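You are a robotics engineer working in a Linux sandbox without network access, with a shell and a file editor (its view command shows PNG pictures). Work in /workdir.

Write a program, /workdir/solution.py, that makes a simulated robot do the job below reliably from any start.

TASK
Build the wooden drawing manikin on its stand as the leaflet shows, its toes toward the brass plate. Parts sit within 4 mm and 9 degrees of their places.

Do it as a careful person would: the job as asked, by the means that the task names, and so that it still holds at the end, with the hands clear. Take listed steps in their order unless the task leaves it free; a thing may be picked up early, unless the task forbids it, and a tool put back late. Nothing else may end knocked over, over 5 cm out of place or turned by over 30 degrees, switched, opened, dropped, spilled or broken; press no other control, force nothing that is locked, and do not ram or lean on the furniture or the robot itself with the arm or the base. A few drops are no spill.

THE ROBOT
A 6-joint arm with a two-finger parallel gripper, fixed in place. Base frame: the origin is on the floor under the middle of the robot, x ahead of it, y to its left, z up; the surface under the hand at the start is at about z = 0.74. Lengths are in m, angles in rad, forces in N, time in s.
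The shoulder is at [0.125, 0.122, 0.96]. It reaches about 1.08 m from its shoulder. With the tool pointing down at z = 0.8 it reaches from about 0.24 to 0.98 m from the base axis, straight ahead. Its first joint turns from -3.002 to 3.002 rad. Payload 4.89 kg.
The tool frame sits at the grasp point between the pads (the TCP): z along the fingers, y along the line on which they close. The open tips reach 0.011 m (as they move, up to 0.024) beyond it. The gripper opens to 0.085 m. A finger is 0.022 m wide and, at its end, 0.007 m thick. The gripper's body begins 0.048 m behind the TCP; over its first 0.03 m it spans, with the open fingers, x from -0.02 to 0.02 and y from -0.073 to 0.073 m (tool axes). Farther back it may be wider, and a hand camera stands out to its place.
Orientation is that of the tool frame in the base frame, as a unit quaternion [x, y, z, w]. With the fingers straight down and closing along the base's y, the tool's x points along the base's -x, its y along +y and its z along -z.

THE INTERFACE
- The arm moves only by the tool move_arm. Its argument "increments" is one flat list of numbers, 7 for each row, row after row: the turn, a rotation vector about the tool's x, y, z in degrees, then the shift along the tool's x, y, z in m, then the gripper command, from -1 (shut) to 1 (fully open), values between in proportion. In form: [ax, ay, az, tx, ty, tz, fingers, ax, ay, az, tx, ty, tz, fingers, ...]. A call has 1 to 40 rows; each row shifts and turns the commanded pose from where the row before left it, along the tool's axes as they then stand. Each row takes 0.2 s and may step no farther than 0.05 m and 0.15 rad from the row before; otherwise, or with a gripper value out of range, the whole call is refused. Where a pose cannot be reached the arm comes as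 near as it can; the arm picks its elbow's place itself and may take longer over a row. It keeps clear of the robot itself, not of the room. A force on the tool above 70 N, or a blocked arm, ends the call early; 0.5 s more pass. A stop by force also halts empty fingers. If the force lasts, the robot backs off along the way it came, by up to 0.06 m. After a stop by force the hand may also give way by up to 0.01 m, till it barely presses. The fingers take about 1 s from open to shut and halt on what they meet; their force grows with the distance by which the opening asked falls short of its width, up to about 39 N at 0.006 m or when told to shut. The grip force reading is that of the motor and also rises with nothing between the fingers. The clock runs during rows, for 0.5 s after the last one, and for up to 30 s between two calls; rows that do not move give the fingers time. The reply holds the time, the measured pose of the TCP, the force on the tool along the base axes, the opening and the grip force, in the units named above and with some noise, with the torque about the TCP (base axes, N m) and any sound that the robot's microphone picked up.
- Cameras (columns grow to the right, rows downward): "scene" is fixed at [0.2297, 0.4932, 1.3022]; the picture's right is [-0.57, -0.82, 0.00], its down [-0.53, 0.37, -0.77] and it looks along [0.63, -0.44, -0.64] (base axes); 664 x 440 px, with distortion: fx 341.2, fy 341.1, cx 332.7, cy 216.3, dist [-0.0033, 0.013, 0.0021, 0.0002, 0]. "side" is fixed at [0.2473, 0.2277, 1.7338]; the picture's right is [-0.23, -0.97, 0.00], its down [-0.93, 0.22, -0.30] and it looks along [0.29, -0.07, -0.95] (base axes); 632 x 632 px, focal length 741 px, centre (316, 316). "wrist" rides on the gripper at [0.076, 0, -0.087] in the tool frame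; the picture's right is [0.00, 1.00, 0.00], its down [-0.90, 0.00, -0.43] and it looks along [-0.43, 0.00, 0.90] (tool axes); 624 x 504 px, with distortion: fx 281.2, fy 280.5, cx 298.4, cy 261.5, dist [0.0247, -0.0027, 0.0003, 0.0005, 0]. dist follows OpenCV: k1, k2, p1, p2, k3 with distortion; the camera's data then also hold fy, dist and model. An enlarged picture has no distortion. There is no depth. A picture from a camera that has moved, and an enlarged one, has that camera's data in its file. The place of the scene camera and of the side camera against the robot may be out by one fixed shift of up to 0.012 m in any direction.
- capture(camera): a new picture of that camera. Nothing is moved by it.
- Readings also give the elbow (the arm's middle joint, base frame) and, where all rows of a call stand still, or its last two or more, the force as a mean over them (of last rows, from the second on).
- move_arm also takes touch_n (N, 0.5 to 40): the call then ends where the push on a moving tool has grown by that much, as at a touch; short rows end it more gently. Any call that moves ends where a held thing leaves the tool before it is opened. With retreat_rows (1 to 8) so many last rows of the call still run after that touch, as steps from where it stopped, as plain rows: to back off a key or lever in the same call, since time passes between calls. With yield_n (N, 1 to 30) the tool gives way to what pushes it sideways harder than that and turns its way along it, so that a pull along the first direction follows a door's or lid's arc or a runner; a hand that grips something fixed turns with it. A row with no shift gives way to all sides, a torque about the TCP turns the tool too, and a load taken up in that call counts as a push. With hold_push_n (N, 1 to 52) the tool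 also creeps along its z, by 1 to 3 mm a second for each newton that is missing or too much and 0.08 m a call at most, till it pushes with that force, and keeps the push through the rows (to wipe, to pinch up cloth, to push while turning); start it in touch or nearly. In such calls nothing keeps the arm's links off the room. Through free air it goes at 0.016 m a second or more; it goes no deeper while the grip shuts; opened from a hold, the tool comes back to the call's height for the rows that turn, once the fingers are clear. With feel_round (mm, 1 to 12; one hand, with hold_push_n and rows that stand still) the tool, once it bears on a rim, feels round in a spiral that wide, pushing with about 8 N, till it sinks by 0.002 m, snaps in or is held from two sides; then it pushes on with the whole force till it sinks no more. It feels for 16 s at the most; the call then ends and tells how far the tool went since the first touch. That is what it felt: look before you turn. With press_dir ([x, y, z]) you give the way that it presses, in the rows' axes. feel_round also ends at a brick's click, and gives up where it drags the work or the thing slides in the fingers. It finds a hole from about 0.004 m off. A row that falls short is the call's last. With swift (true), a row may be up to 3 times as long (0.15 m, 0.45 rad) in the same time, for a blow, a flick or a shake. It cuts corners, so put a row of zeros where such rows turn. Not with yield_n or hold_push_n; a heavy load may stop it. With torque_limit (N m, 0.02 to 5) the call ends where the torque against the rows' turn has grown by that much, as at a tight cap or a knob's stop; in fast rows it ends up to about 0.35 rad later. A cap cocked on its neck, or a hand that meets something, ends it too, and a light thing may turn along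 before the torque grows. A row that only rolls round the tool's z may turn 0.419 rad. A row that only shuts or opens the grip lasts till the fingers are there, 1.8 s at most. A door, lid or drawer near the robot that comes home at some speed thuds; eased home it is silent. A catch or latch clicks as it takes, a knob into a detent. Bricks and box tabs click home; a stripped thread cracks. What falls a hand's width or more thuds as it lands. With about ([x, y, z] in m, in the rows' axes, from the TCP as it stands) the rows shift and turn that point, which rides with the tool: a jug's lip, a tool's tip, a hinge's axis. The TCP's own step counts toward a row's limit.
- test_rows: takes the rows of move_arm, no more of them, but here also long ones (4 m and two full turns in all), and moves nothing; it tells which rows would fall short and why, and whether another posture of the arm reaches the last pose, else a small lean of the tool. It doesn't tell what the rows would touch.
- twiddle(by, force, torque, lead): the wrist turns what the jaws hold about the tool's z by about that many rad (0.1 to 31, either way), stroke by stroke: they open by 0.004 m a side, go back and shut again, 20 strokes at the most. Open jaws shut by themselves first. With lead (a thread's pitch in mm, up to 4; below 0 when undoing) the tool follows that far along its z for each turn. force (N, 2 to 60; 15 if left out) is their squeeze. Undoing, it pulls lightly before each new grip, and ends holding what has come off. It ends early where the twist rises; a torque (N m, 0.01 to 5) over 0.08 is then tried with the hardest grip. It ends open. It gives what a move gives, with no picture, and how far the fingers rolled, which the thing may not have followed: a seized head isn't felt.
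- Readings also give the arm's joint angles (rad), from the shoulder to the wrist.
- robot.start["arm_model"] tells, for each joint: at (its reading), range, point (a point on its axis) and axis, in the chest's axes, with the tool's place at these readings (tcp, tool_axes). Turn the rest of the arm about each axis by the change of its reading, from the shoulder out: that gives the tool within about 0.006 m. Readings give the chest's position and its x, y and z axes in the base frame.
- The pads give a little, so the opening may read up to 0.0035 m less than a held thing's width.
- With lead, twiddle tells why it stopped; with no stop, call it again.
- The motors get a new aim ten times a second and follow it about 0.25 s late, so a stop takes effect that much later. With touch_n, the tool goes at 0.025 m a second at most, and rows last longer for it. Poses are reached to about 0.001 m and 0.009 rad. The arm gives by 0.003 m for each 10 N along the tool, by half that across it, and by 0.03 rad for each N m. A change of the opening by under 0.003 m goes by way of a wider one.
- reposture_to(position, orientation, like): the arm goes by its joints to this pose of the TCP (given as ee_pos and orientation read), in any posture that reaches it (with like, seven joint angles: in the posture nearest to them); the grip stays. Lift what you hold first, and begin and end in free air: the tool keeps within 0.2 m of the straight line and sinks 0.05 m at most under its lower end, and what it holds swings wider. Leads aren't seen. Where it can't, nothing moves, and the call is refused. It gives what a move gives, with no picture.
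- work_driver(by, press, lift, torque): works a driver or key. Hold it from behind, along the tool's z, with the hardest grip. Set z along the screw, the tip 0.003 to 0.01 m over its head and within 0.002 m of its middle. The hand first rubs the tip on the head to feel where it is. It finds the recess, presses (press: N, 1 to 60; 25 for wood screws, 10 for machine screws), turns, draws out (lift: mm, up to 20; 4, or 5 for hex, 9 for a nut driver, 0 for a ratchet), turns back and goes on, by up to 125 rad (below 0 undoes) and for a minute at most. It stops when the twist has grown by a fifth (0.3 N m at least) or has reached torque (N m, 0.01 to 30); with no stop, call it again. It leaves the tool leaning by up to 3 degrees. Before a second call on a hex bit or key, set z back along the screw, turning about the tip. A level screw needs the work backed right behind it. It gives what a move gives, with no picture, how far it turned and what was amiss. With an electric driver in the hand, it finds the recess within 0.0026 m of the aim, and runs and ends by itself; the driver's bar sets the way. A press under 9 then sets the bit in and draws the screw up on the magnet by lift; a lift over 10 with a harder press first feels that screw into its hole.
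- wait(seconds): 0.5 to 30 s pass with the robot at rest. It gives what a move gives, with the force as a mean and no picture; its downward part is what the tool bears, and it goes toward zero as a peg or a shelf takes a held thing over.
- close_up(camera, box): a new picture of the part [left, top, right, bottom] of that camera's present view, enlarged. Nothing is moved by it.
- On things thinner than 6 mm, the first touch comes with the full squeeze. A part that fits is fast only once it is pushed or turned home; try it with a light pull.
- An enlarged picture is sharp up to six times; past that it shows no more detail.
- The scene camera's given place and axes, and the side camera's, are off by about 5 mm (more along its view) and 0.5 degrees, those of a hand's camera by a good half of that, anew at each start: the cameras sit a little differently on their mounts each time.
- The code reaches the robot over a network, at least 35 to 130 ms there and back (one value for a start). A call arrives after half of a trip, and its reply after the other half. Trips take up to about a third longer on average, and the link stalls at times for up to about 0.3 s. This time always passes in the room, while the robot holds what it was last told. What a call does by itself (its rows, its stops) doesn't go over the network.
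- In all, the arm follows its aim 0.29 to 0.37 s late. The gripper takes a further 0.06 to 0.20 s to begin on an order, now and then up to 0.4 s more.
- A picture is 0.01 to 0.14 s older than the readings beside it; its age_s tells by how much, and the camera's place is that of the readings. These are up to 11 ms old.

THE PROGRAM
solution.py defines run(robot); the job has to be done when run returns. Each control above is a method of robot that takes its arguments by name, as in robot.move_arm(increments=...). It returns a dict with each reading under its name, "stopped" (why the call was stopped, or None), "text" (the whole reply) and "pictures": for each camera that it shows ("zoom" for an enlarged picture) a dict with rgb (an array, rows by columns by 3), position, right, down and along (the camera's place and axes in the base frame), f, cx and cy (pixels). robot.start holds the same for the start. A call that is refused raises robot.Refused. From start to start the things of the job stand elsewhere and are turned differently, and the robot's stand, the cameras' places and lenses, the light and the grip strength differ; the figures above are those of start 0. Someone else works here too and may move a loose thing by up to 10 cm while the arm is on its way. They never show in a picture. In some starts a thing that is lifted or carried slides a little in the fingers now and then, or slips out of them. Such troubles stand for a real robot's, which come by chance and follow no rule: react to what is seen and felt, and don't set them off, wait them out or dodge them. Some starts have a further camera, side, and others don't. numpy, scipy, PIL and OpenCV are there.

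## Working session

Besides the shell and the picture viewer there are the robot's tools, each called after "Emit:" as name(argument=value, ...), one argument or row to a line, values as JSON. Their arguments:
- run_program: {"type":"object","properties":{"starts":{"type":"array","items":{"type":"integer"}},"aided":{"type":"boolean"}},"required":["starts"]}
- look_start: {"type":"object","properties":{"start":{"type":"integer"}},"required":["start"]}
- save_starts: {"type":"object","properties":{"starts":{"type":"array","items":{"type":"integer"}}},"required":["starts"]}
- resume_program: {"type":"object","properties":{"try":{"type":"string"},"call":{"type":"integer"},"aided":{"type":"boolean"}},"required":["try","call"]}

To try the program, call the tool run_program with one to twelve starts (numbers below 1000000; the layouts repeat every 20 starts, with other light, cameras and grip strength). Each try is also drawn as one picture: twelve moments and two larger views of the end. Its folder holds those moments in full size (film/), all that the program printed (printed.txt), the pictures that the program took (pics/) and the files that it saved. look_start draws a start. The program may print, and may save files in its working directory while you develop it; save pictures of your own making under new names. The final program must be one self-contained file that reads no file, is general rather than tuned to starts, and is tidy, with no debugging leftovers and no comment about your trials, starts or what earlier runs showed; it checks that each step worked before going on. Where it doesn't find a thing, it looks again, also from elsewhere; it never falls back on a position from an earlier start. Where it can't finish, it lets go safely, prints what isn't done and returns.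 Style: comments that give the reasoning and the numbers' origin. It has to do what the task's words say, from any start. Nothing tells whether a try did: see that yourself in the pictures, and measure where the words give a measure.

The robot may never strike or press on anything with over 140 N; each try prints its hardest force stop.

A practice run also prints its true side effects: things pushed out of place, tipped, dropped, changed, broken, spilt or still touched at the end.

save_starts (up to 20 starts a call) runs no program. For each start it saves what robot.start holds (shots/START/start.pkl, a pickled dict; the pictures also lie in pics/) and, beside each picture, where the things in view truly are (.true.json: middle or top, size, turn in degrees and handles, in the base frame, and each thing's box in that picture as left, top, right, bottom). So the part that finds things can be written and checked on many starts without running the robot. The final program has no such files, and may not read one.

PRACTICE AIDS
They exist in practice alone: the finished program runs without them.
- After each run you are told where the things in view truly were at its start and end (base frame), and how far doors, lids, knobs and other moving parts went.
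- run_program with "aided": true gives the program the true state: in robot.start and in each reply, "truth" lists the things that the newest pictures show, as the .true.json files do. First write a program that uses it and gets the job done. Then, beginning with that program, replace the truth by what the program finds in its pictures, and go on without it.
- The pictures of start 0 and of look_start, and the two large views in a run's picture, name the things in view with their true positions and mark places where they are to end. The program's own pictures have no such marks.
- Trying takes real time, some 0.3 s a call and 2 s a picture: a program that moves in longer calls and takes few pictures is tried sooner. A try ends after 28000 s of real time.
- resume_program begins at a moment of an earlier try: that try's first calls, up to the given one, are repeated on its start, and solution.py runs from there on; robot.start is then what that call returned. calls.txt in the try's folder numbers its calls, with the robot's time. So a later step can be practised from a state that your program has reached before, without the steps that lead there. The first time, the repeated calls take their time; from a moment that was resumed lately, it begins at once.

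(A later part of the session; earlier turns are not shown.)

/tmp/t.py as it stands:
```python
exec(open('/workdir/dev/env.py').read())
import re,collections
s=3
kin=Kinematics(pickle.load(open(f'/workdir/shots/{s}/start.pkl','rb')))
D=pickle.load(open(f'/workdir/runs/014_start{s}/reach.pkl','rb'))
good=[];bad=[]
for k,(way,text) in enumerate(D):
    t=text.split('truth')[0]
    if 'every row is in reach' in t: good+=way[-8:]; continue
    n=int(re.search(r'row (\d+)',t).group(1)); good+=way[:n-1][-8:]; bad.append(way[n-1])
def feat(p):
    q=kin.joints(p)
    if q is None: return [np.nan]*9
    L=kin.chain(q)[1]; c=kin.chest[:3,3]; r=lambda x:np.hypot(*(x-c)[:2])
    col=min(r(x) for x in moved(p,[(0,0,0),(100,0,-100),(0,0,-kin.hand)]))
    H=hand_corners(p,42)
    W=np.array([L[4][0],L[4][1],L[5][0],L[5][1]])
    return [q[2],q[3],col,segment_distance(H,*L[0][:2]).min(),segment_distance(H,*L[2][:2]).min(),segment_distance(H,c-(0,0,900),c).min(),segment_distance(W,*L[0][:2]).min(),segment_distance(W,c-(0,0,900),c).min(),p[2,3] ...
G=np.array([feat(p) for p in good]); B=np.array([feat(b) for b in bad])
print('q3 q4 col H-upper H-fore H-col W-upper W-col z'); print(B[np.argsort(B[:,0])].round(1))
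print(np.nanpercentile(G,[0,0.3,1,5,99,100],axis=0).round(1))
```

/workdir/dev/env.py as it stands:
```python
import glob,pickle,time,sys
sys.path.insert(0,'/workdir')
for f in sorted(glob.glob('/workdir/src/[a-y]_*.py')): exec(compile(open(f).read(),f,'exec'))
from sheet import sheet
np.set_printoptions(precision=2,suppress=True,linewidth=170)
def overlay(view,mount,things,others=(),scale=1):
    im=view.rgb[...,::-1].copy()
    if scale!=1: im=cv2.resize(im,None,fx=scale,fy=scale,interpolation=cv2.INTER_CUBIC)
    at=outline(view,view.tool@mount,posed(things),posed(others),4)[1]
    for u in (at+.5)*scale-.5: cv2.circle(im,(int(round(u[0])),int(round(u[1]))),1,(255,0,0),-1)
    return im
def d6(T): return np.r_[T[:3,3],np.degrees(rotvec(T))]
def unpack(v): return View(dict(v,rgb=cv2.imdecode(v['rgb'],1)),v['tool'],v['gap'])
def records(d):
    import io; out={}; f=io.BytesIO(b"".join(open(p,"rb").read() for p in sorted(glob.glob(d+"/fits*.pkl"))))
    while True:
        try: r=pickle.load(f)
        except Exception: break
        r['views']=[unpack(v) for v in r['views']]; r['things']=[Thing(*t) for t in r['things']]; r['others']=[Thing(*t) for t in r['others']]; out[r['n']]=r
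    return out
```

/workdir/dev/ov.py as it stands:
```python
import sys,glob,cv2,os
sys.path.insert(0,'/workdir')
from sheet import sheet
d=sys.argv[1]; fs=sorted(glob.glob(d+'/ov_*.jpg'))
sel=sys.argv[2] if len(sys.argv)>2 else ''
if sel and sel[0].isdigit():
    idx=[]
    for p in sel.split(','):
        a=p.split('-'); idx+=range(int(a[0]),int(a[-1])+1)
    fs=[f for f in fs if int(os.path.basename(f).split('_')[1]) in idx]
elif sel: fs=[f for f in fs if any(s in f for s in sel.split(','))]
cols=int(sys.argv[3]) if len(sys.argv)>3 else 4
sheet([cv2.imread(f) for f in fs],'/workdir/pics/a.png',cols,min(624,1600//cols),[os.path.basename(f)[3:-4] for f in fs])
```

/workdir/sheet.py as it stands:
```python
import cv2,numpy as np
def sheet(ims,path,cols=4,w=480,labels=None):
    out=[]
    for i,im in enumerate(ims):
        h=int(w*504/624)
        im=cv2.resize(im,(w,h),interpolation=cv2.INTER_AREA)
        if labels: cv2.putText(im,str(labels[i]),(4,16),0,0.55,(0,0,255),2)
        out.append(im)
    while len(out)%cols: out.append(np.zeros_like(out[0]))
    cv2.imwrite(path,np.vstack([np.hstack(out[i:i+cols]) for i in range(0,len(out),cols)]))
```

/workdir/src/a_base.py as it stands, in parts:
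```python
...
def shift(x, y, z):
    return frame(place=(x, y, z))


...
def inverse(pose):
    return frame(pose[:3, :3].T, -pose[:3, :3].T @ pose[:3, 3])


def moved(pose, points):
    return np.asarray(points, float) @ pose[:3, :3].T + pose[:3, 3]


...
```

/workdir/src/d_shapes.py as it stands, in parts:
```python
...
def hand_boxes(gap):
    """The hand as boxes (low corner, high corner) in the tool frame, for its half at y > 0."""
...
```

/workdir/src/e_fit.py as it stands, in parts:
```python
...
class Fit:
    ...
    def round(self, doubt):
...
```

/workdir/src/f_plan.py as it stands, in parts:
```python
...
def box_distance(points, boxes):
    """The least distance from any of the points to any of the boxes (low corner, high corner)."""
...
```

```bash
cd /workdir; python3 - <<'E'
s=open('/tmp/t.py').read()
s=s.replace("return [q[2],q[3],col,","return [q[0],q[1],q[4],q[5],q[2],q[3],col,").replace("[np.nan]*9","[np.nan]*13").replace("print(B[np.argsort(B[:,0])].round(1))","B=B[B[:,6]>215];print(B[np.argsort(B[:,4])][:,[0,1,4,5,2,3,8,11]].round(2))").replace("print(np.nanpercentile(G,[0,0.3,1,5,99,100],axis=0).round(1))","G=G[G[:,6]>215];print(np.nanpercentile(G,[0,0.3,1,5,95,99,100],axis=0)[:,[0,1,4,5,2,3,8,11]].round(2))").replace("'q3 q4 col H-upper H-fore H-col W-upper W-col z'","'q1 q2 q3 q4 q5 q6 Hfore Wcol'")
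open('/tmp/t.py','w').write(s)
E
python3 /tmp/t.py
```

```text
q1 q2 q3 q4 q5 q6 Hfore Wcol
[[  0.68  -0.37   2.     1.29   2.07  -1.07  61.75 432.94]
 [ -1.94  -0.49   2.02   1.01   1.31   0.14 143.38 403.24]
 [  0.59  -0.53   2.04   1.45   1.66   1.77 123.59 434.63]
 [  0.68  -0.35   2.18   1.79   1.84  -1.25  90.11 388.27]
 [  0.68  -0.35   2.27   1.73   2.21  -1.06  47.59 359.98]
 [  0.7   -0.34   2.31   2.24   1.89   0.76 120.78 337.54]
 [  0.55  -0.63   2.32   1.64   1.86  -2.28 117.45 344.19]
 [ -1.93   0.15   2.38   1.96   1.15  -0.35 156.28 319.43]
 [ -1.3    0.31   2.39   1.98   1.77   1.04 116.76 315.02]
 [ -1.78   0.15   2.41   1.78   1.51   0.19 131.16 312.52]
 [ -1.18   0.26   2.45   2.03   1.88  -1.85 104.85 296.94]
 [  0.5   -0.63   2.48   2.19   1.79  -1.69 109.79 284.04]
 [ -1.7    0.17   2.51   1.99   1.27   0.19 146.93 277.4 ]
 [ -1.92  -0.03   2.58   2.06   1.09   0.5  163.86 253.31]
 [  0.85  -0.3    2.64   2.3    1.95  -1.4   86.68 231.39]
 [ -2.03  -0.29   2.66   2.26   1.21   1.27 150.16 224.45]
 [  0.05   0.97   2.69   4.36   1.71   1.35 107.39 190.88]
 [ -0.46   0.95   2.69   4.23   2.12  -2.31  81.24 190.62]
 [ -1.42   0.01   2.71   2.5    1.84   2.08 123.   207.62]
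 [ -1.17   0.1    2.72   2.9    2.05   1.33  95.16 201.05]
 [ -1.09   0.62   2.77   3.66   2.18   1.06  94.24 184.33]
 [  0.53  -0.23   2.79   2.53   1.59  -2.56 137.55 184.07]
 [ -1.02  -0.11   2.8    2.79   1.61  -2.8  127.99 180.33]
 [  0.9    0.68   2.8    4.13   1.9    2.65 100.3  178.3 ]]
[[ -2.13  -0.86   1.63   0.81   0.76  -2.99  30.26 183.21]
 [ -1.91  -0.8    1.67   0.93   0.85  -2.87  46.85 191.64]
 [ -1.77  -0.74   1.71   1.02   0.95  -2.74  54.58 202.21]
 [ -1.5   -0.61   1.86   1.21   1.16  -2.4   82.13 235.04]
 [  0.61   0.34   2.62   2.79   2.16   2.33 159.98 488.2 ]
 [  0.95   0.57   2.71   3.51   2.33   2.71 171.63 526.55]
 [  1.27   0.94   2.79   4.27   2.52   2.98 184.89 542.19]]
```

```bash
cd /workdir; grep -n "UNLOAD\|pick shin\|stand \[\|scene stand" runs/013_start16/log.txt | cut -c1-200; sed -n 188,200p runs/013_start16/calls.txt | cut -c1-100; ls runs/013_start16/film
```

```text
1:[49 #17] scene stand [ 570.08 -174.94  856.5 ] 30 leaflet [ 588.24 -597.52] -135 rack [ 787.41 -112.14  746.  ] cast [0.97 1.   1.03]
3:[94 #34] fit1 measure_stand stand [ 1.16 -0.82 -0.    0.    0.   -0.89] match 0.89 worst 0.78 3403 T [-0.2 -0.5 -0.5] [-1.06  2.29  1.44  0.01 -0.04  0.47]
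4:[94 #34] stand [ 574.21 -177.5   856.5 ] 32.1 table 740.0
84:[365 #147] fit24 stand_has_moved stand [-0.35 -0.29  0.    0.    0.    0.04] match 0.97 173
86:[379 #150] fit26 stand_has_moved stand [ 1.28  0.66  0.    0.    0.   -0.86] match 0.76 224
100:[416 #163] fit28 stand_has_moved stand [0. 0. 0. 0. 0. 0.] match 0.00 0
104:[455 #173] fit31 stand_has_moved stand [ 0.32 -0.34  0.    0.    0.   -0.22] match 0.89 93
106:[467 #176] fit33 stand_has_moved stand [-0.02 -0.15  0.01  0.    0.   -0.07] match 0.99 91
115:[495 #183] pick shin [ 726. -134.  786.] lean 0 grip cost 13 w 19.6 pitch 30 site in tool [ 5.67 -0.   15.82]
117:[505 #186] fit35 stand_has_moved stand [0. 0. 0. 0. 0. 0.] match 0.00 0
118:[509 #188] fit36 pick shin [-0.09 -0.09  0.01  0.    0.   -1.64] match 0.97 193 T [0.3 0.2 0. ]
123:[529 #194] UNLOAD gap 0.0 [ 681. -158. 1056.]
188 287.9 s close_up
189 289.4 s move_arm
190 293.6 s move_arm
191 294.9 s move_arm
192 295.0 s close_up
193 297.0 s move_arm
194 302.3 s move_arm
195 303.4 s wait
196 304.9 s move_arm
197 307.1 s move_arm
198 309.8 s move_arm
199 311.5 s move_arm
200 311.6 s close_up
00_0s.png
01_32s.png
02_63s.png
03_86s.png
04_115s.png
05_153s.png
06_204s.png
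07_261s.png
08_340s.png
09_411s.png
10_510s.png
11_599s.png
```

View /workdir/pics/all_scene.png

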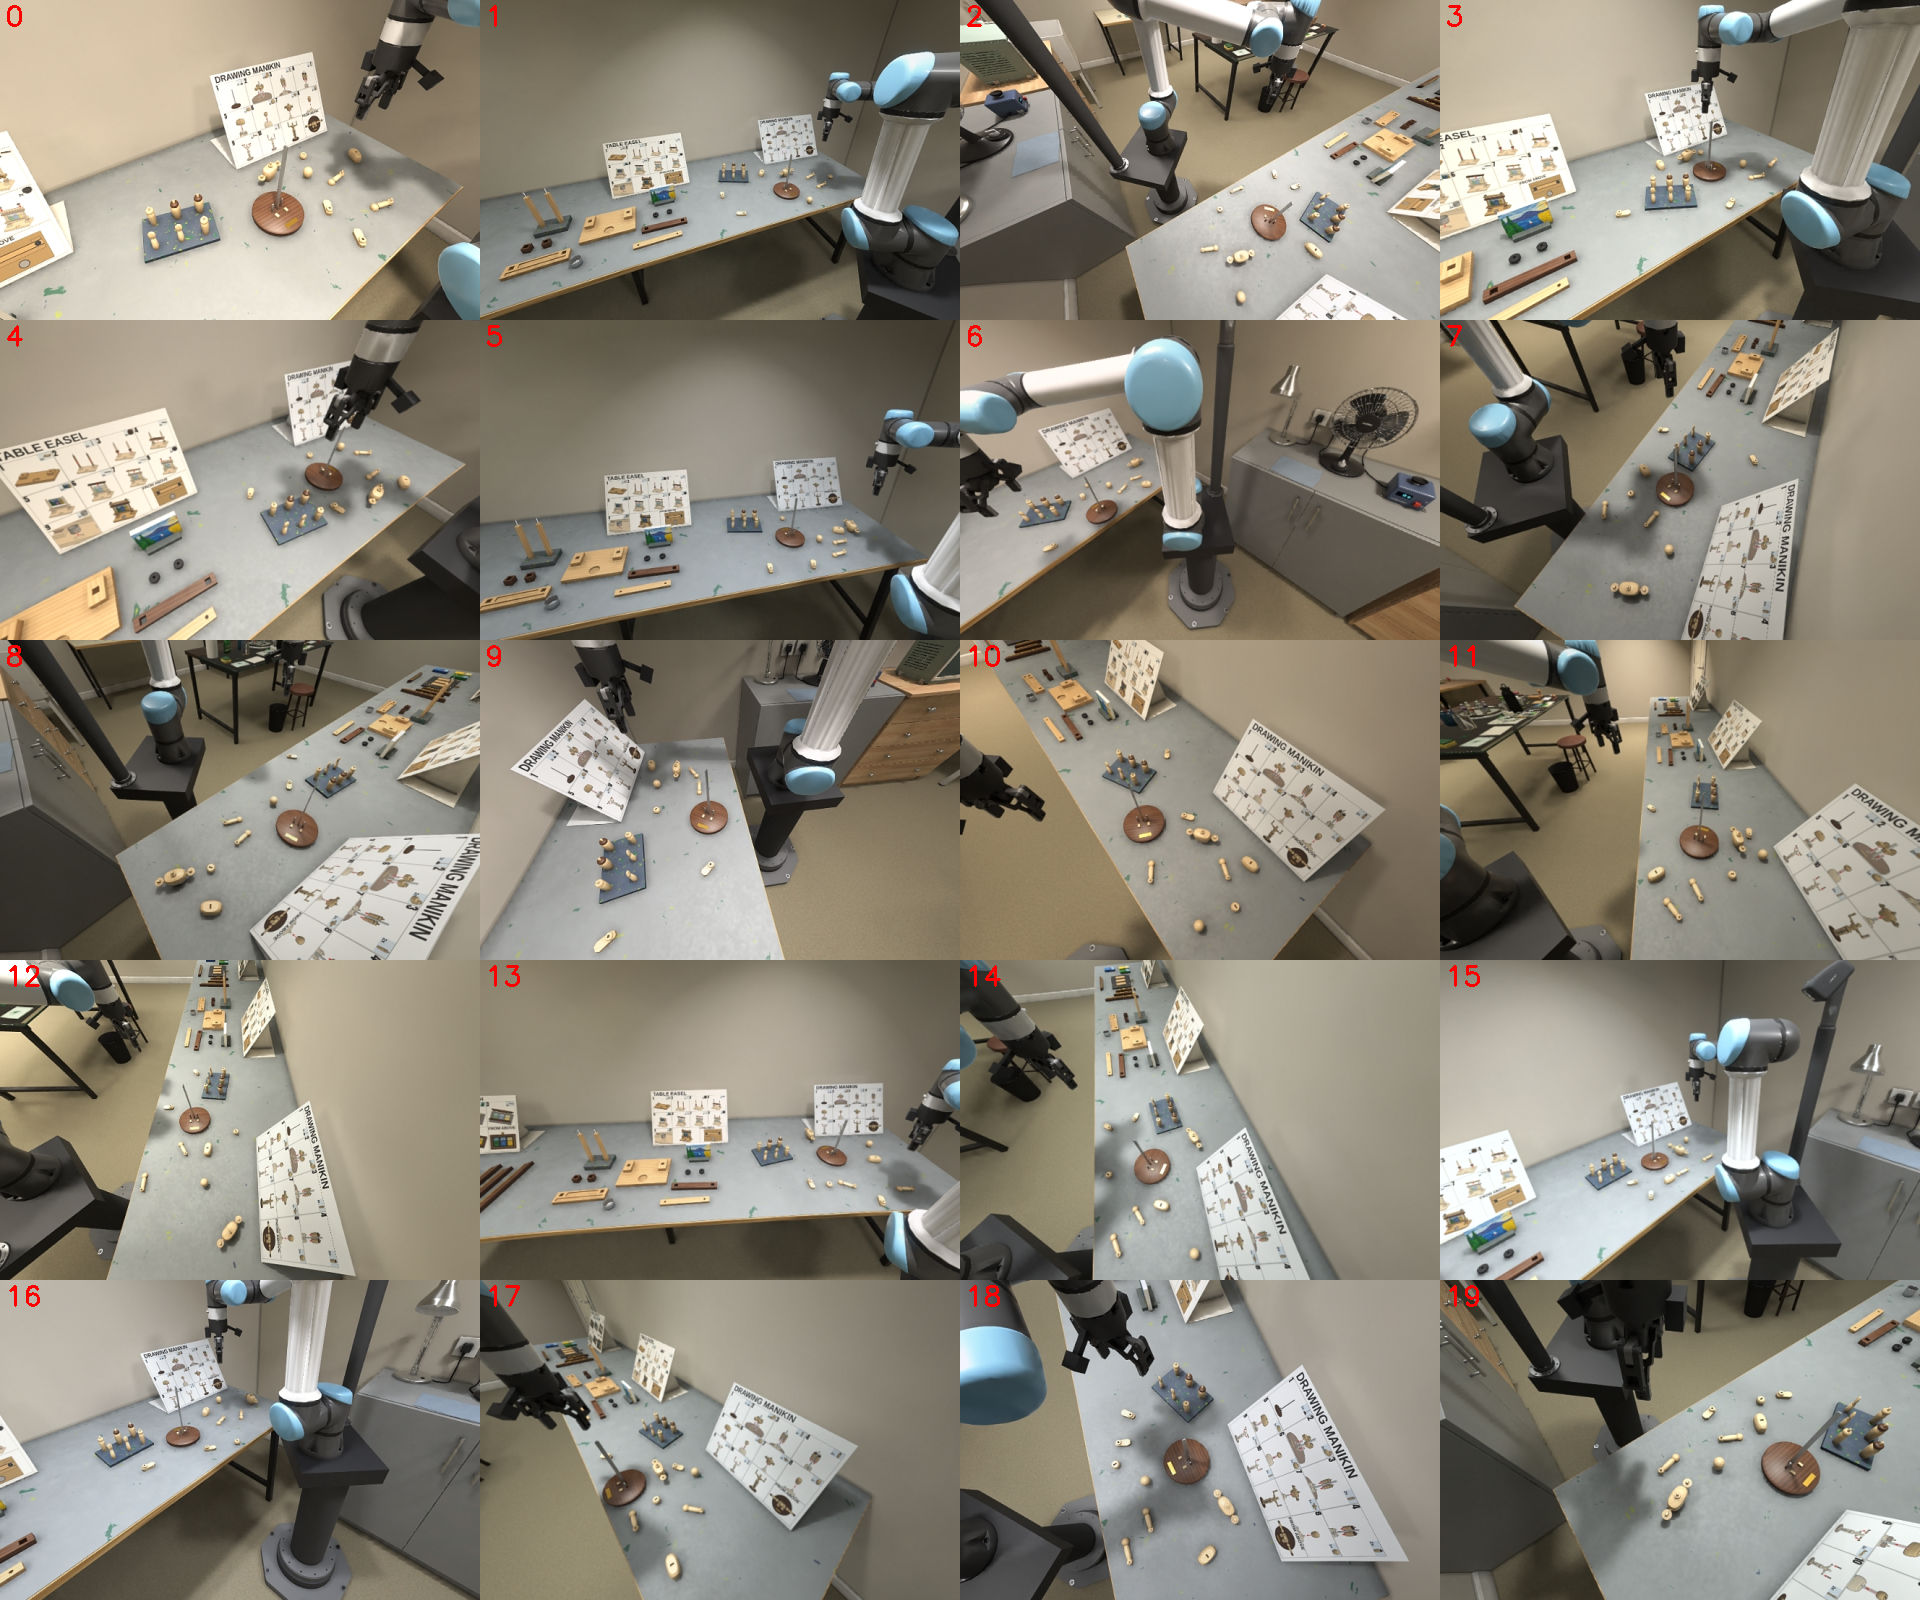

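```bash
cd /workdir; for d in runs/012_start13 runs/013_start{0,4,12,16}; do echo $d $(grep "=====\|insert ->" $d/log.txt | sed 's/.*===== //; s/.*insert -> \(.\)[a-z]* calls \([0-9]*\) .* \([-0-9.]*\) *\]/\1\2:\3/' | uniq | tr '\n' ' '); done; grep -h "not where it was\|not caught" runs/01[23]*/log.txt | head; sed -n '/===== shin/,/===== thigh/p' runs/013_start12/log.txt | sed 's/  */ /g; s/\[ /[/g' | cut -d' ' -f3- | cut -c1-110 | grep -v "fingers\|stand_has" | head -64
```

```text
runs/012_start13 foot T14:0.01 foot T17:-0.26 shin T8:-0.37 shin T2:-0.42 thigh T2:0.09 thigh T2:0.38 pelvis T17:-0.07 waist ball T2:0.62 chest T2: head T2:-0.64 upper arm T2:-3.13 upper arm T2:-1.53 forearm
runs/013_start0 foot T2:0.35 foot T4:-0.03 shin T2:0.08 shin T4:0.08 thigh T2:0.26 thigh T2:0.17 pelvis T5:0.02 waist ball T2: chest T2:-0.18 head T2:-0.45 upper arm T2: upper arm T2:-1.41 forearm T2:0.71 forearm T5:-3.09 forearm
runs/013_start4 foot T8:0.14 foot T4:0.08 shin T4: shin T2:-0.19 thigh T2:0.11 thigh T2:0.32 pelvis T5:-0.15 waist ball T2:-0.19 chest T2:-0.04 head T2:-0.44 upper arm T4:-2.41 upper arm T2:-1.51 forearm T2:-1.77 forearm T2:1.24 forearm
runs/013_start12 foot T2:-0.11 foot T2:0.29 shin T2:0.07 shin F6:12.87 F24:12.79 T10:0.08 thigh T2:0.26 thigh T2:-0.01 pelvis T5:0.43 waist ball T2:0.01 chest T2:-0.17 head T2:-0.36 upper arm F6:12.32 F21:12.24 T59:2.57 upper arm
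runs/013_start16 foot T7:-0.06 foot T4:-0.11 shin
===== shin
pick shin [745. -99. 786.] lean 0 grip cost 13 w 19.6 pitch 30 site in tool [5.67 -0. 15.82]
fit40 pick shin [0.2 -0.42 -0.01 0. 0. -3.54] match 0.94 173 T [-0.3 0. -0.1]
fit41 held shin [0.7 0.7] gap 18.7 T [-0. -0.1 -0. ]
fit43 held shin [0.64 0.64] gap 18.7 T [0.3 -0.2 -0.1]
feel [-0.22 0.48 12.97] F [0.13 -0.06 -0.25] 
feel [-0.04 0.1 0.07] F [0.01 -0.64 0.3 ] TOUCH 
insert -> True calls 2 [-0.04 0.1 0.07]
fit45 is_home shin [-0.19 0.15 -0.55 0.3 0.64 0.47] match 0.99 131 T [-0.4 0.1 0.4]
===== shin
pick shin [883. -80. 786.] lean 0 grip cost 13 w 19.6 pitch 30 site in tool [5.67 -0. 15.82]
fit46 pick shin [0.04 -0.5 -0.01 0. 0. 0.61] match 0.93 190 T [0.1 0.7 -0.1]
fit47 held shin [0.57 0.57] gap 18.8 T [0.4 0.4 0.2]
fit49 held shin [0.57 0.57] gap 18.8 T [-0.5 0.9 -0.3]
feel [1.5 -1.11 14.87] F [0.58 -3.87 1.51] TOUCH 
feel [2.07 -1.16 9.87] F [0.15 -0.65 1.7 ] TOUCH 
insert [1.99 -1.23 9.87] F [0.15 -0.02 0.19] 
feel [2.07 -1.16 9.87] F [0.15 0.13 -0.2 ] TOUCH 
insert [2.07 -1.16 9.87] F [-0.18 -0. 0.25] 
follow [2.07 -1.16 12.87] F [0.01 0.27 -0.01] 
insert -> False calls 6 [2.07 -1.16 12.87]
fit51 held shin [0.56 0.56] gap 18.8 T [-0.2 0.3 0.2]
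feel [0.31 -0.92 12.97] F [-0.02 -1.17 0.19] 
feel [-0.03 -0.83 8.18] F [-0.14 0.01 -0.2 ] TOUCH 
insert [-0. -0.94 8.27] F [-0.64 -0.15 -0.07] 
feel [-0.07 -0.75 7.88] F [-0.99 -0.68 -0.2 ] TOUCH 
insert [-0.12 -0.9 8.07] F [-0.36 0.07 0.06] 
follow [-0.12 -1.02 12.97] F [-0.12 0. 0.02] 
feel [1.93 -1.15 13.07] F [-0.34 -0.41 0.01] 
feel [1.98 -1.37 10.07] F [-0.11 0.3 0.4 ] TOUCH 
insert [1.9 -1.43 10.07] F [0.06 0.23 0.14] 
feel [2.04 -1.44 10.07] F [-0.32 0.39 -0.6 ] TOUCH 
insert [2.04 -1.44 10.07] F [0.16 0.08 0.26] 
follow [1.48 -1.39 12.57] F [-0.2 -0.01 -0.02] 
feel [-1.26 -0.64 12.47] F [0.42 -2.23 0.04] 
feel [-0.86 -0.56 8.77] F [-0.25 -1.11 -0.5 ] TOUCH 
insert [-1.08 -0.64 8.87] F [0.4 -0.2 -0.04] 
feel [-0.57 -0.54 8.27] F [0.83 -0.22 -0.7 ] TOUCH 
insert [-1.21 -0.49 8.58] F [0.78 -2.17 -0.3 ] 
insert [-1.28 -0.4 8.69] F [0.65 -2.05 0.4 ] 
feel [-0.68 -0.43 7.88] F [0.56 -0.06 0.3 ] TOUCH 
insert [-0.96 -0.52 8.18] F [1.57 -0.73 0.01] 
insert [-1.15 -0.56 8.39] F [-0.44 -0.88 0.7 ] 
feel [-0.73 -0.43 7.89] F [1.05 -0.17 -0.1 ] TOUCH 
insert [-0.81 -0.64 7.99] F [0.33 -0.37 -0.39] 
follow [-1. -0.81 12.79] F [-0.18 0.14 -0.08] 
insert -> False calls 24 [-1. -0.81 12.79]
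fit53 held shin [0.57 0.57] gap 18.8 T [-0.4 0.1 -0. ]
feel [-0.71 -2.08 12.56] F [-0.23 0.14 -0.31] 
feel [-0.52 -1.3 9.37] F [0.18 -0.37 -0.5 ] TOUCH 
insert [-0.52 -1.3 9.47] F [-0.01 0.48 0.21] 
feel [-0.55 -0.34 7.88] F [-0.26 2.37 0.7 ] TOUCH 
insert [-0.56 -0.53 8.08] F [0.11 2.67 0.91] 
insert [-0.51 -0.58 8.17] F [0.38 0.96 -0.3 ] 
feel [-0.64 -0.68 6.47] F [1.47 -1. -4.1 ] TOUCH 
insert [-0.64 -0.68 6.87] F [-0.97 -1.17 -3.48] 
insert [-0.51 -1.36 8.47] F [-0.77 1.57 -0.8 ] 
feel [-0.43 -0.69 0.08] F [0.03 3.86 4.85] 
insert -> True calls 10 [-0.43 -0.69 0.08]
fit55 is_home shin [-0.59 0.25 0.05 -0.17 0.13 -0.71] match 0.97 105 T [-0.6 0.8 -0.2]
===== thigh
```

```bash
cd /workdir; python3 dev/ov.py runs/013_start12 49,50,52,55 4; cat > /tmp/t.py <<'E'
exec(open('/workdir/dev/env.py').read())
for run,ns in (('013_start12',(43,49)),('013_start0',(20,27,33,40)),('013_start4',(20,27,33,40))):
  R=records('/workdir/runs/'+run)
  for n in [n for n in R if R[n]['who']=='slide' and R[n]['things'][0].kind in('foot','shin','thigh')][1::2][:6]:
    r=R[n]; s=R[n+1]; stand=s['things'][0]; tool=r['views'][1].tool; g=r['grip']; kind=r['things'][0].kind
    p=inverse(stand.pose)@tool@g; x=16*np.sign(p[0,3]); z={'foot':20,'shin':40,'thigh':98}[kind]
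    tool=stand.pose@shift(x-p[0,3],-p[1,3],z-p[2,3])@inverse(stand.pose)@tool
    out=[]
    for t in s['things']:
        P=moved(inverse(tool)@t.pose,t.shape.cloud); P[:,1]=abs(P[:,1])
        d=[box_distance(P,b[None]) for b in hand_boxes(r['views'][1].gap)]; 
        if min(d)<8: out.append((t.kind,int(np.argmin(d)),round(min(d),1)))
    T=inverse(stand.pose)@tool
    print(run,n,kind,x,'body dir',np.round(-T[:3,2],2),'cam',np.round(T[:3,0],2),out)
E
python3 /tmp/t.py
```

```text
013_start12 21 foot -16.0 body dir [-0.5  -0.    0.86] cam [-0.86 -0.   -0.5 ] [('stand', 0, np.float64(0.8))]
013_start12 27 foot -16.0 body dir [-0.  0.  1.] cam [-0.94  0.35 -0.  ] [('stand', 0, np.float64(0.0)), ('foot', 0, np.float64(0.0))]
013_start12 34 foot 16.0 body dir [ 0.78 -0.    0.63] cam [-0.63 -0.    0.78] [('stand', 0, np.float64(5.8))]
013_start12 41 shin -16.0 body dir [-0.5  -0.    0.87] cam [-0.87 -0.   -0.5 ] [('stand', 0, np.float64(4.2))]
013_start12 47 shin 16.0 body dir [ 0.49 -0.13  0.86] cam [ 0.83 -0.22 -0.5 ] [('stand', 0, np.float64(0.4)), ('shin', 0, np.float64(2.7))]
013_start12 51 shin 16.0 body dir [ 0.48 -0.12  0.87] cam [ 0.84 -0.22 -0.5 ] [('stand', 0, np.float64(0.4)), ('shin', 0, np.float64(2.4))]
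013_start0 20 foot -16.0 body dir [-0.5  -0.    0.87] cam [-0.87 -0.   -0.5 ] [('stand', 0, np.float64(2.1))]
013_start0 27 foot 16.0 body dir [0.5  0.   0.86] cam [ 0.86 -0.   -0.5 ] [('stand', 0, np.float64(1.4))]
013_start0 33 shin -16.0 body dir [-0.5   0.    0.87] cam [-0.87 -0.   -0.5 ] [('stand', 0, np.float64(4.4))]
013_start0 40 shin 16.0 body dir [ 0.5  -0.    0.87] cam [ 0.87  0.   -0.5 ] [('stand', 0, np.float64(4.2)), ('shin', 0, np.float64(6.1))]
013_start0 46 thigh -16.0 body dir [-0.49  0.    0.87] cam [-0.87  0.   -0.49] [('stand', 0, np.float64(6.6))]
013_start0 53 thigh 16.0 body dir [ 0.5  -0.    0.87] cam [ 0.87  0.   -0.5 ] [('stand', 0, np.float64(6.6)), ('thigh', 0, np.float64(6.5))]
013_start4 21 foot -16.0 body dir [-0.5  -0.    0.86] cam [-0.86  0.   -0.5 ] [('stand', 0, np.float64(2.0))]
013_start4 28 foot 16.0 body dir [0.5  0.   0.87] cam [ 0.87  0.   -0.5 ] [('stand', 0, np.float64(0.9))]
013_start4 34 shin -16.0 body dir [-0.5  -0.    0.87] cam [-0.87  0.   -0.5 ] [('stand', 0, np.float64(4.2))]
013_start4 40 shin 16.0 body dir [ 0.5  -0.    0.87] cam [ 0.87 -0.   -0.5 ] [('stand', 0, np.float64(4.3)), ('shin', 0, np.float64(5.5))]
013_start4 47 thigh -16.0 body dir [-0.5   0.    0.87] cam [-0.87  0.   -0.5 ] [('stand', 0, np.float64(6.5))]
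013_start4 53 thigh 16.0 body dir [ 0.5  -0.    0.87] cam [-0.87 -0.    0.5 ] [('stand', 0, np.float64(6.5)), ('thigh', 0, np.float64(4.1))]
```

```bash
cd /workdir; grep -B3 -A3 "MEASURE STAND" runs/013_start12/log.txt | tail -16 | sed 's/  */ /g; s/\[ /[/g' | cut -c1-150; cat runs/013_start{0,4,12,16}/log.txt | grep stand_has | sed 's/.*stand \[//; s/\] match//' | awk '$8>=40{print}' | python3 -c "
import sys,numpy as np
a=np.array([[float(x) for x in l.split()] for l in sys.stdin]); d=np.hypot(a[:,0],a[:,1]); print(len(a)); print(np.round(np.percentile(d,[50,80,90,95,100]),2),np.round(np.percentile(abs(a[:,5]),[50,80,90,95,100]),2),np.percentile(a[:,6],[0,2,5,50])); print(a[(d>1.5)|(abs(a[:,5])>1.4)|(a[:,6]<.6)])"
```

```text
--
[802 #273] fit65 stand_has_moved stand [-0.65 0.47 -0. 0. 0. -0.84] match 0.79 219
[808 #275] fit66 held thigh [0.83 0.83] gap 23.7 T [0.4 -0. 0.4]
[812 #276] fit67 stand_has_moved stand [-0.13 0.11 0. 0. 0. -2.06] match 0.82 153
[812 #276] MEASURE STAND
[858 #293] fit68 measure_stand stand [-0.24 -0.13 -0. 0. 0. -1.65] match 0.79 worst 0.67 3050 T [0. 0.3 -0.6] [0. 0. 0. 0. 0. 0.]
[858 #293] stand [597.96 -180.3 856.64] -40.7 table 740.14
[873 #295] fit69 held thigh [0.84 0.84] gap 23.7 T [0.5 -0.2 -0.1]
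--
[987 #327] pick waist ball [683. -361. 749.] lean 0 grip cost 0 w 26.4 pitch 0 site in tool [0. -0. 16.96]
[991 #329] fingers reach pick gap 35.9 F [-0.2, 0.3, -0.5] z 0.8794 
[993 #330] fit80 stand_has_moved stand [0.34 2.48 -0.01 0. 0. 1.9 ] match 0.85 59
[993 #330] MEASURE STAND
[1025 #347] fit81 measure_stand stand [0.59 -1.63 0. 0. 0. -1.58] match 0.79 worst 0.69 3676 T [-0.1 -0.1 -0.6] [0. 0. 0. 0. 0. 0.]
[1026 #347] stand [598.13 -179.89 856.64] -40.6 table 740.14
[1031 #349] fingers reach pick gap 35.9 F [0.4, 0.3, -0.2] z 0.8431 
82
[0.56 1.22 1.57 1.84 4.91] [0.28 0.76 1.26 1.63 2.06] [0.67   0.6948 0.72   0.88  ]
[[-3.10e-01 -1.86e+00 -0.00e+00  0.00e+00  0.00e+00 -1.28e+00  8.90e-01
   9.00e+01]
 [-3.30e-01 -1.80e+00 -0.00e+00  0.00e+00  0.00e+00 -1.00e+00  8.80e-01
   8.90e+01]
 [ 5.00e-01 -1.54e+00  0.00e+00  0.00e+00  0.00e+00 -1.03e+00  8.60e-01
   7.20e+01]
 [ 1.30e+00 -8.20e-01  1.00e-02  0.00e+00  0.00e+00 -1.64e+00  7.20e-01
   7.40e+01]
 [-4.89e+00  4.90e-01  1.00e-02  0.00e+00  0.00e+00  2.90e-01  8.00e-01
   7.60e+01]
 [-1.39e+00  6.60e-01  0.00e+00  0.00e+00  0.00e+00 -2.60e-01  8.40e-01
   2.30e+02]
 [-8.70e-01  1.25e+00 -0.00e+00  0.00e+00  0.00e+00 -1.70e-01  6.70e-01
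   1.75e+02]
 [ 9.90e-01 -2.01e+00  0.00e+00  0.00e+00  0.00e+00 -1.00e-02  9.20e-01
   5.10e+01]
 [-6.10e-01  1.45e+00 -0.00e+00  0.00e+00  0.00e+00 -3.00e-01  7.50e-01
   2.95e+02]
 [-7.10e-01 -1.50e+00  0.00e+00  0.00e+00  0.00e+00 -1.20e-01  6.70e-01
   4.30e+01]
 [ 9.40e-01 -1.58e+00 -0.00e+00  0.00e+00  0.00e+00 -1.43e+00  8.30e-01
   7.60e+01]
 [-3.40e-01  4.00e-01 -0.00e+00  0.00e+00  0.00e+00 -1.67e+00  9.10e-01
   1.23e+02]
 [-2.10e-01  1.90e-01 -1.00e-02  0.00e+00  0.00e+00 -1.83e+00  9.60e-01
   2.24e+02]
 [-1.30e-01  1.10e-01  0.00e+00  0.00e+00  0.00e+00 -2.06e+00  8.20e-01
   1.53e+02]
 [ 3.40e-01  2.48e+00 -1.00e-02  0.00e+00  0.00e+00  1.90e+00  8.50e-01
   5.90e+01]]
```

```bash
cd /workdir; f(){ sed -n "/===== $2/,/===== $3/p" runs/$1/log.txt | sed 's/  */ /g; s/\[ /[/g' | cut -d' ' -f3- | grep "^feel\|^insert\|^send" | cut -c1-70 | head -$4; echo; }; f 012_start13 pelvis waist 18; f 013_start0 pelvis waist 6;  f 013_start4 foot shin 14; f 012_start13 foot shin 15
```

```text
feel [-0.58 0.38 76.83] F [-0.08 -0.13 -0.32] 
feel [-0.69 0.18 74.53] F [-0.66 0.29 0.5 ] TOUCH 
insert [-0.61 0.24 74.53] F [0.16 0.03 0.47] 
feel [-0.89 -0.06 74.53] F [-0.65 -0.29 0.4 ] TOUCH 
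insert [-0.81 -0.01 74.53] F [-0.22 0.11 0.29] 
feel [-2.04 -0.7 77.09] F [-0.18 -0.2 -0.37] 
feel [-1.99 0.16 74.59] F [-0.4 -0.49 -0.7 ] TOUCH 
insert [-1.85 0.13 74.59] F [0.06 0.18 -0.01] 
feel [-2.13 0.19 74.59] F [0.15 0.33 0.5 ] TOUCH 
insert [-1.99 0.16 74.59] F [-0.35 -0.09 0.38] 
feel [1.07 -0.75 77.59] F [0.11 0.26 -0.13] 
feel [2.52 0.16 70.99] F [0.71 -0.38 -0.7 ] TOUCH 
insert [1.94 0.51 71.59] F [1.85 -0.42 0.49] 
insert [2.44 -0.23 70.31] F [2.88 -0.07 0.4 ] 
feel [2.28 0.3 -0.07] F [3.92 -1.18 3.01] TOUCH 
insert -> True calls 17 [2.28 0.3 -0.07]

feel [-0.35 -0.33 77.42] F [0.17 -0.05 -0.54] 
feel [-0.05 -0.4 2.92] F [0.22 0.59 -1. ] TOUCH 
insert [-0.05 -0.34 3.22] F [0.4 0.93 -0.6 ] 
insert [-0.05 -0.34 3.22] F [1.02 0.47 0.3 ] 
feel [-0.04 -0.3 0.02] F [0.22 0.49 0.1 ] TOUCH 
insert -> True calls 5 [-0.04 -0.3 0.02]

feel [0.21 1.12 32.11] F [0.18 0.18 0.13] 
feel [0.2 0.41 28.41] F [0.6 -1.31 -0.5 ] TOUCH 
insert [0.18 0.52 28.62] F [0.26 -1.31 -0.56] 
insert [0.84 0.06 28.64] F [-0.39 0.06 -0.3 ] 
feel [0.35 0.08 11.11] F [-0.25 0.34 0.4 ] TOUCH 
insert [0.35 0.04 11.24] F [1.19 1.25 -0.46] 
insert [0.35 0.08 11.21] F [0.54 -0.39 -0.1 ] 
feel [0.14 0.07 0.14] F [2.69 0.67 2.33] TOUCH 
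insert -> True calls 8 [0.14 0.07 0.14]
feel [0.29 -0.04 33.68] F [0.01 0.08 -0.21] 
feel [-0.47 -0.32 9.08] F [0.7 0.59 0.5 ] TOUCH 
insert [-0.57 -0.3 9.18] F [0.19 0.29 0.14] 
feel [-0.37 -0.34 0.08] F [-0.28 0.15 0.4 ] TOUCH 
insert -> True calls 4 [-0.37 -0.34 0.08]

feel [-0.69 0.74 32.61] F [-0.03 -0.01 -0.08] 
feel [-0.72 0.6 29.41] F [-1.39 -0.05 0. ] TOUCH 
insert [-0.72 0.6 29.41] F [0.05 0.01 -0.4 ] 
feel [-0.78 0.68 29.41] F [0.19 1.19 0.7 ] TOUCH 
insert [-0.72 0.6 29.41] F [-0.28 0.07 0.2 ] 
feel [-1.44 0.62 32.61] F [-0.14 -0.21 0.17] 
feel [-1.77 0.76 29.61] F [0.38 -0.23 0.2 ] TOUCH 
insert [-1.63 0.73 29.61] F [-0.13 -0.15 0.15] 
feel [-1.72 0.68 29.61] F [0.31 0.08 0.4 ] TOUCH 
insert [-1.72 0.68 29.61] F [0.16 -0.17 0.59] 
feel [1.31 0.94 31.51] F [-0.14 0.26 -0.12] 
feel [2.08 0.48 0.01] F [0.65 0.29 0.4 ] TOUCH 
insert -> True calls 14 [2.08 0.48 0.01]
feel [0.66 0.33 32.74] F [-0.16 0.03 -0.03] 
feel [0.55 0.14 29.74] F [0.01 -0.58 -0.8 ] TOUCH 
```

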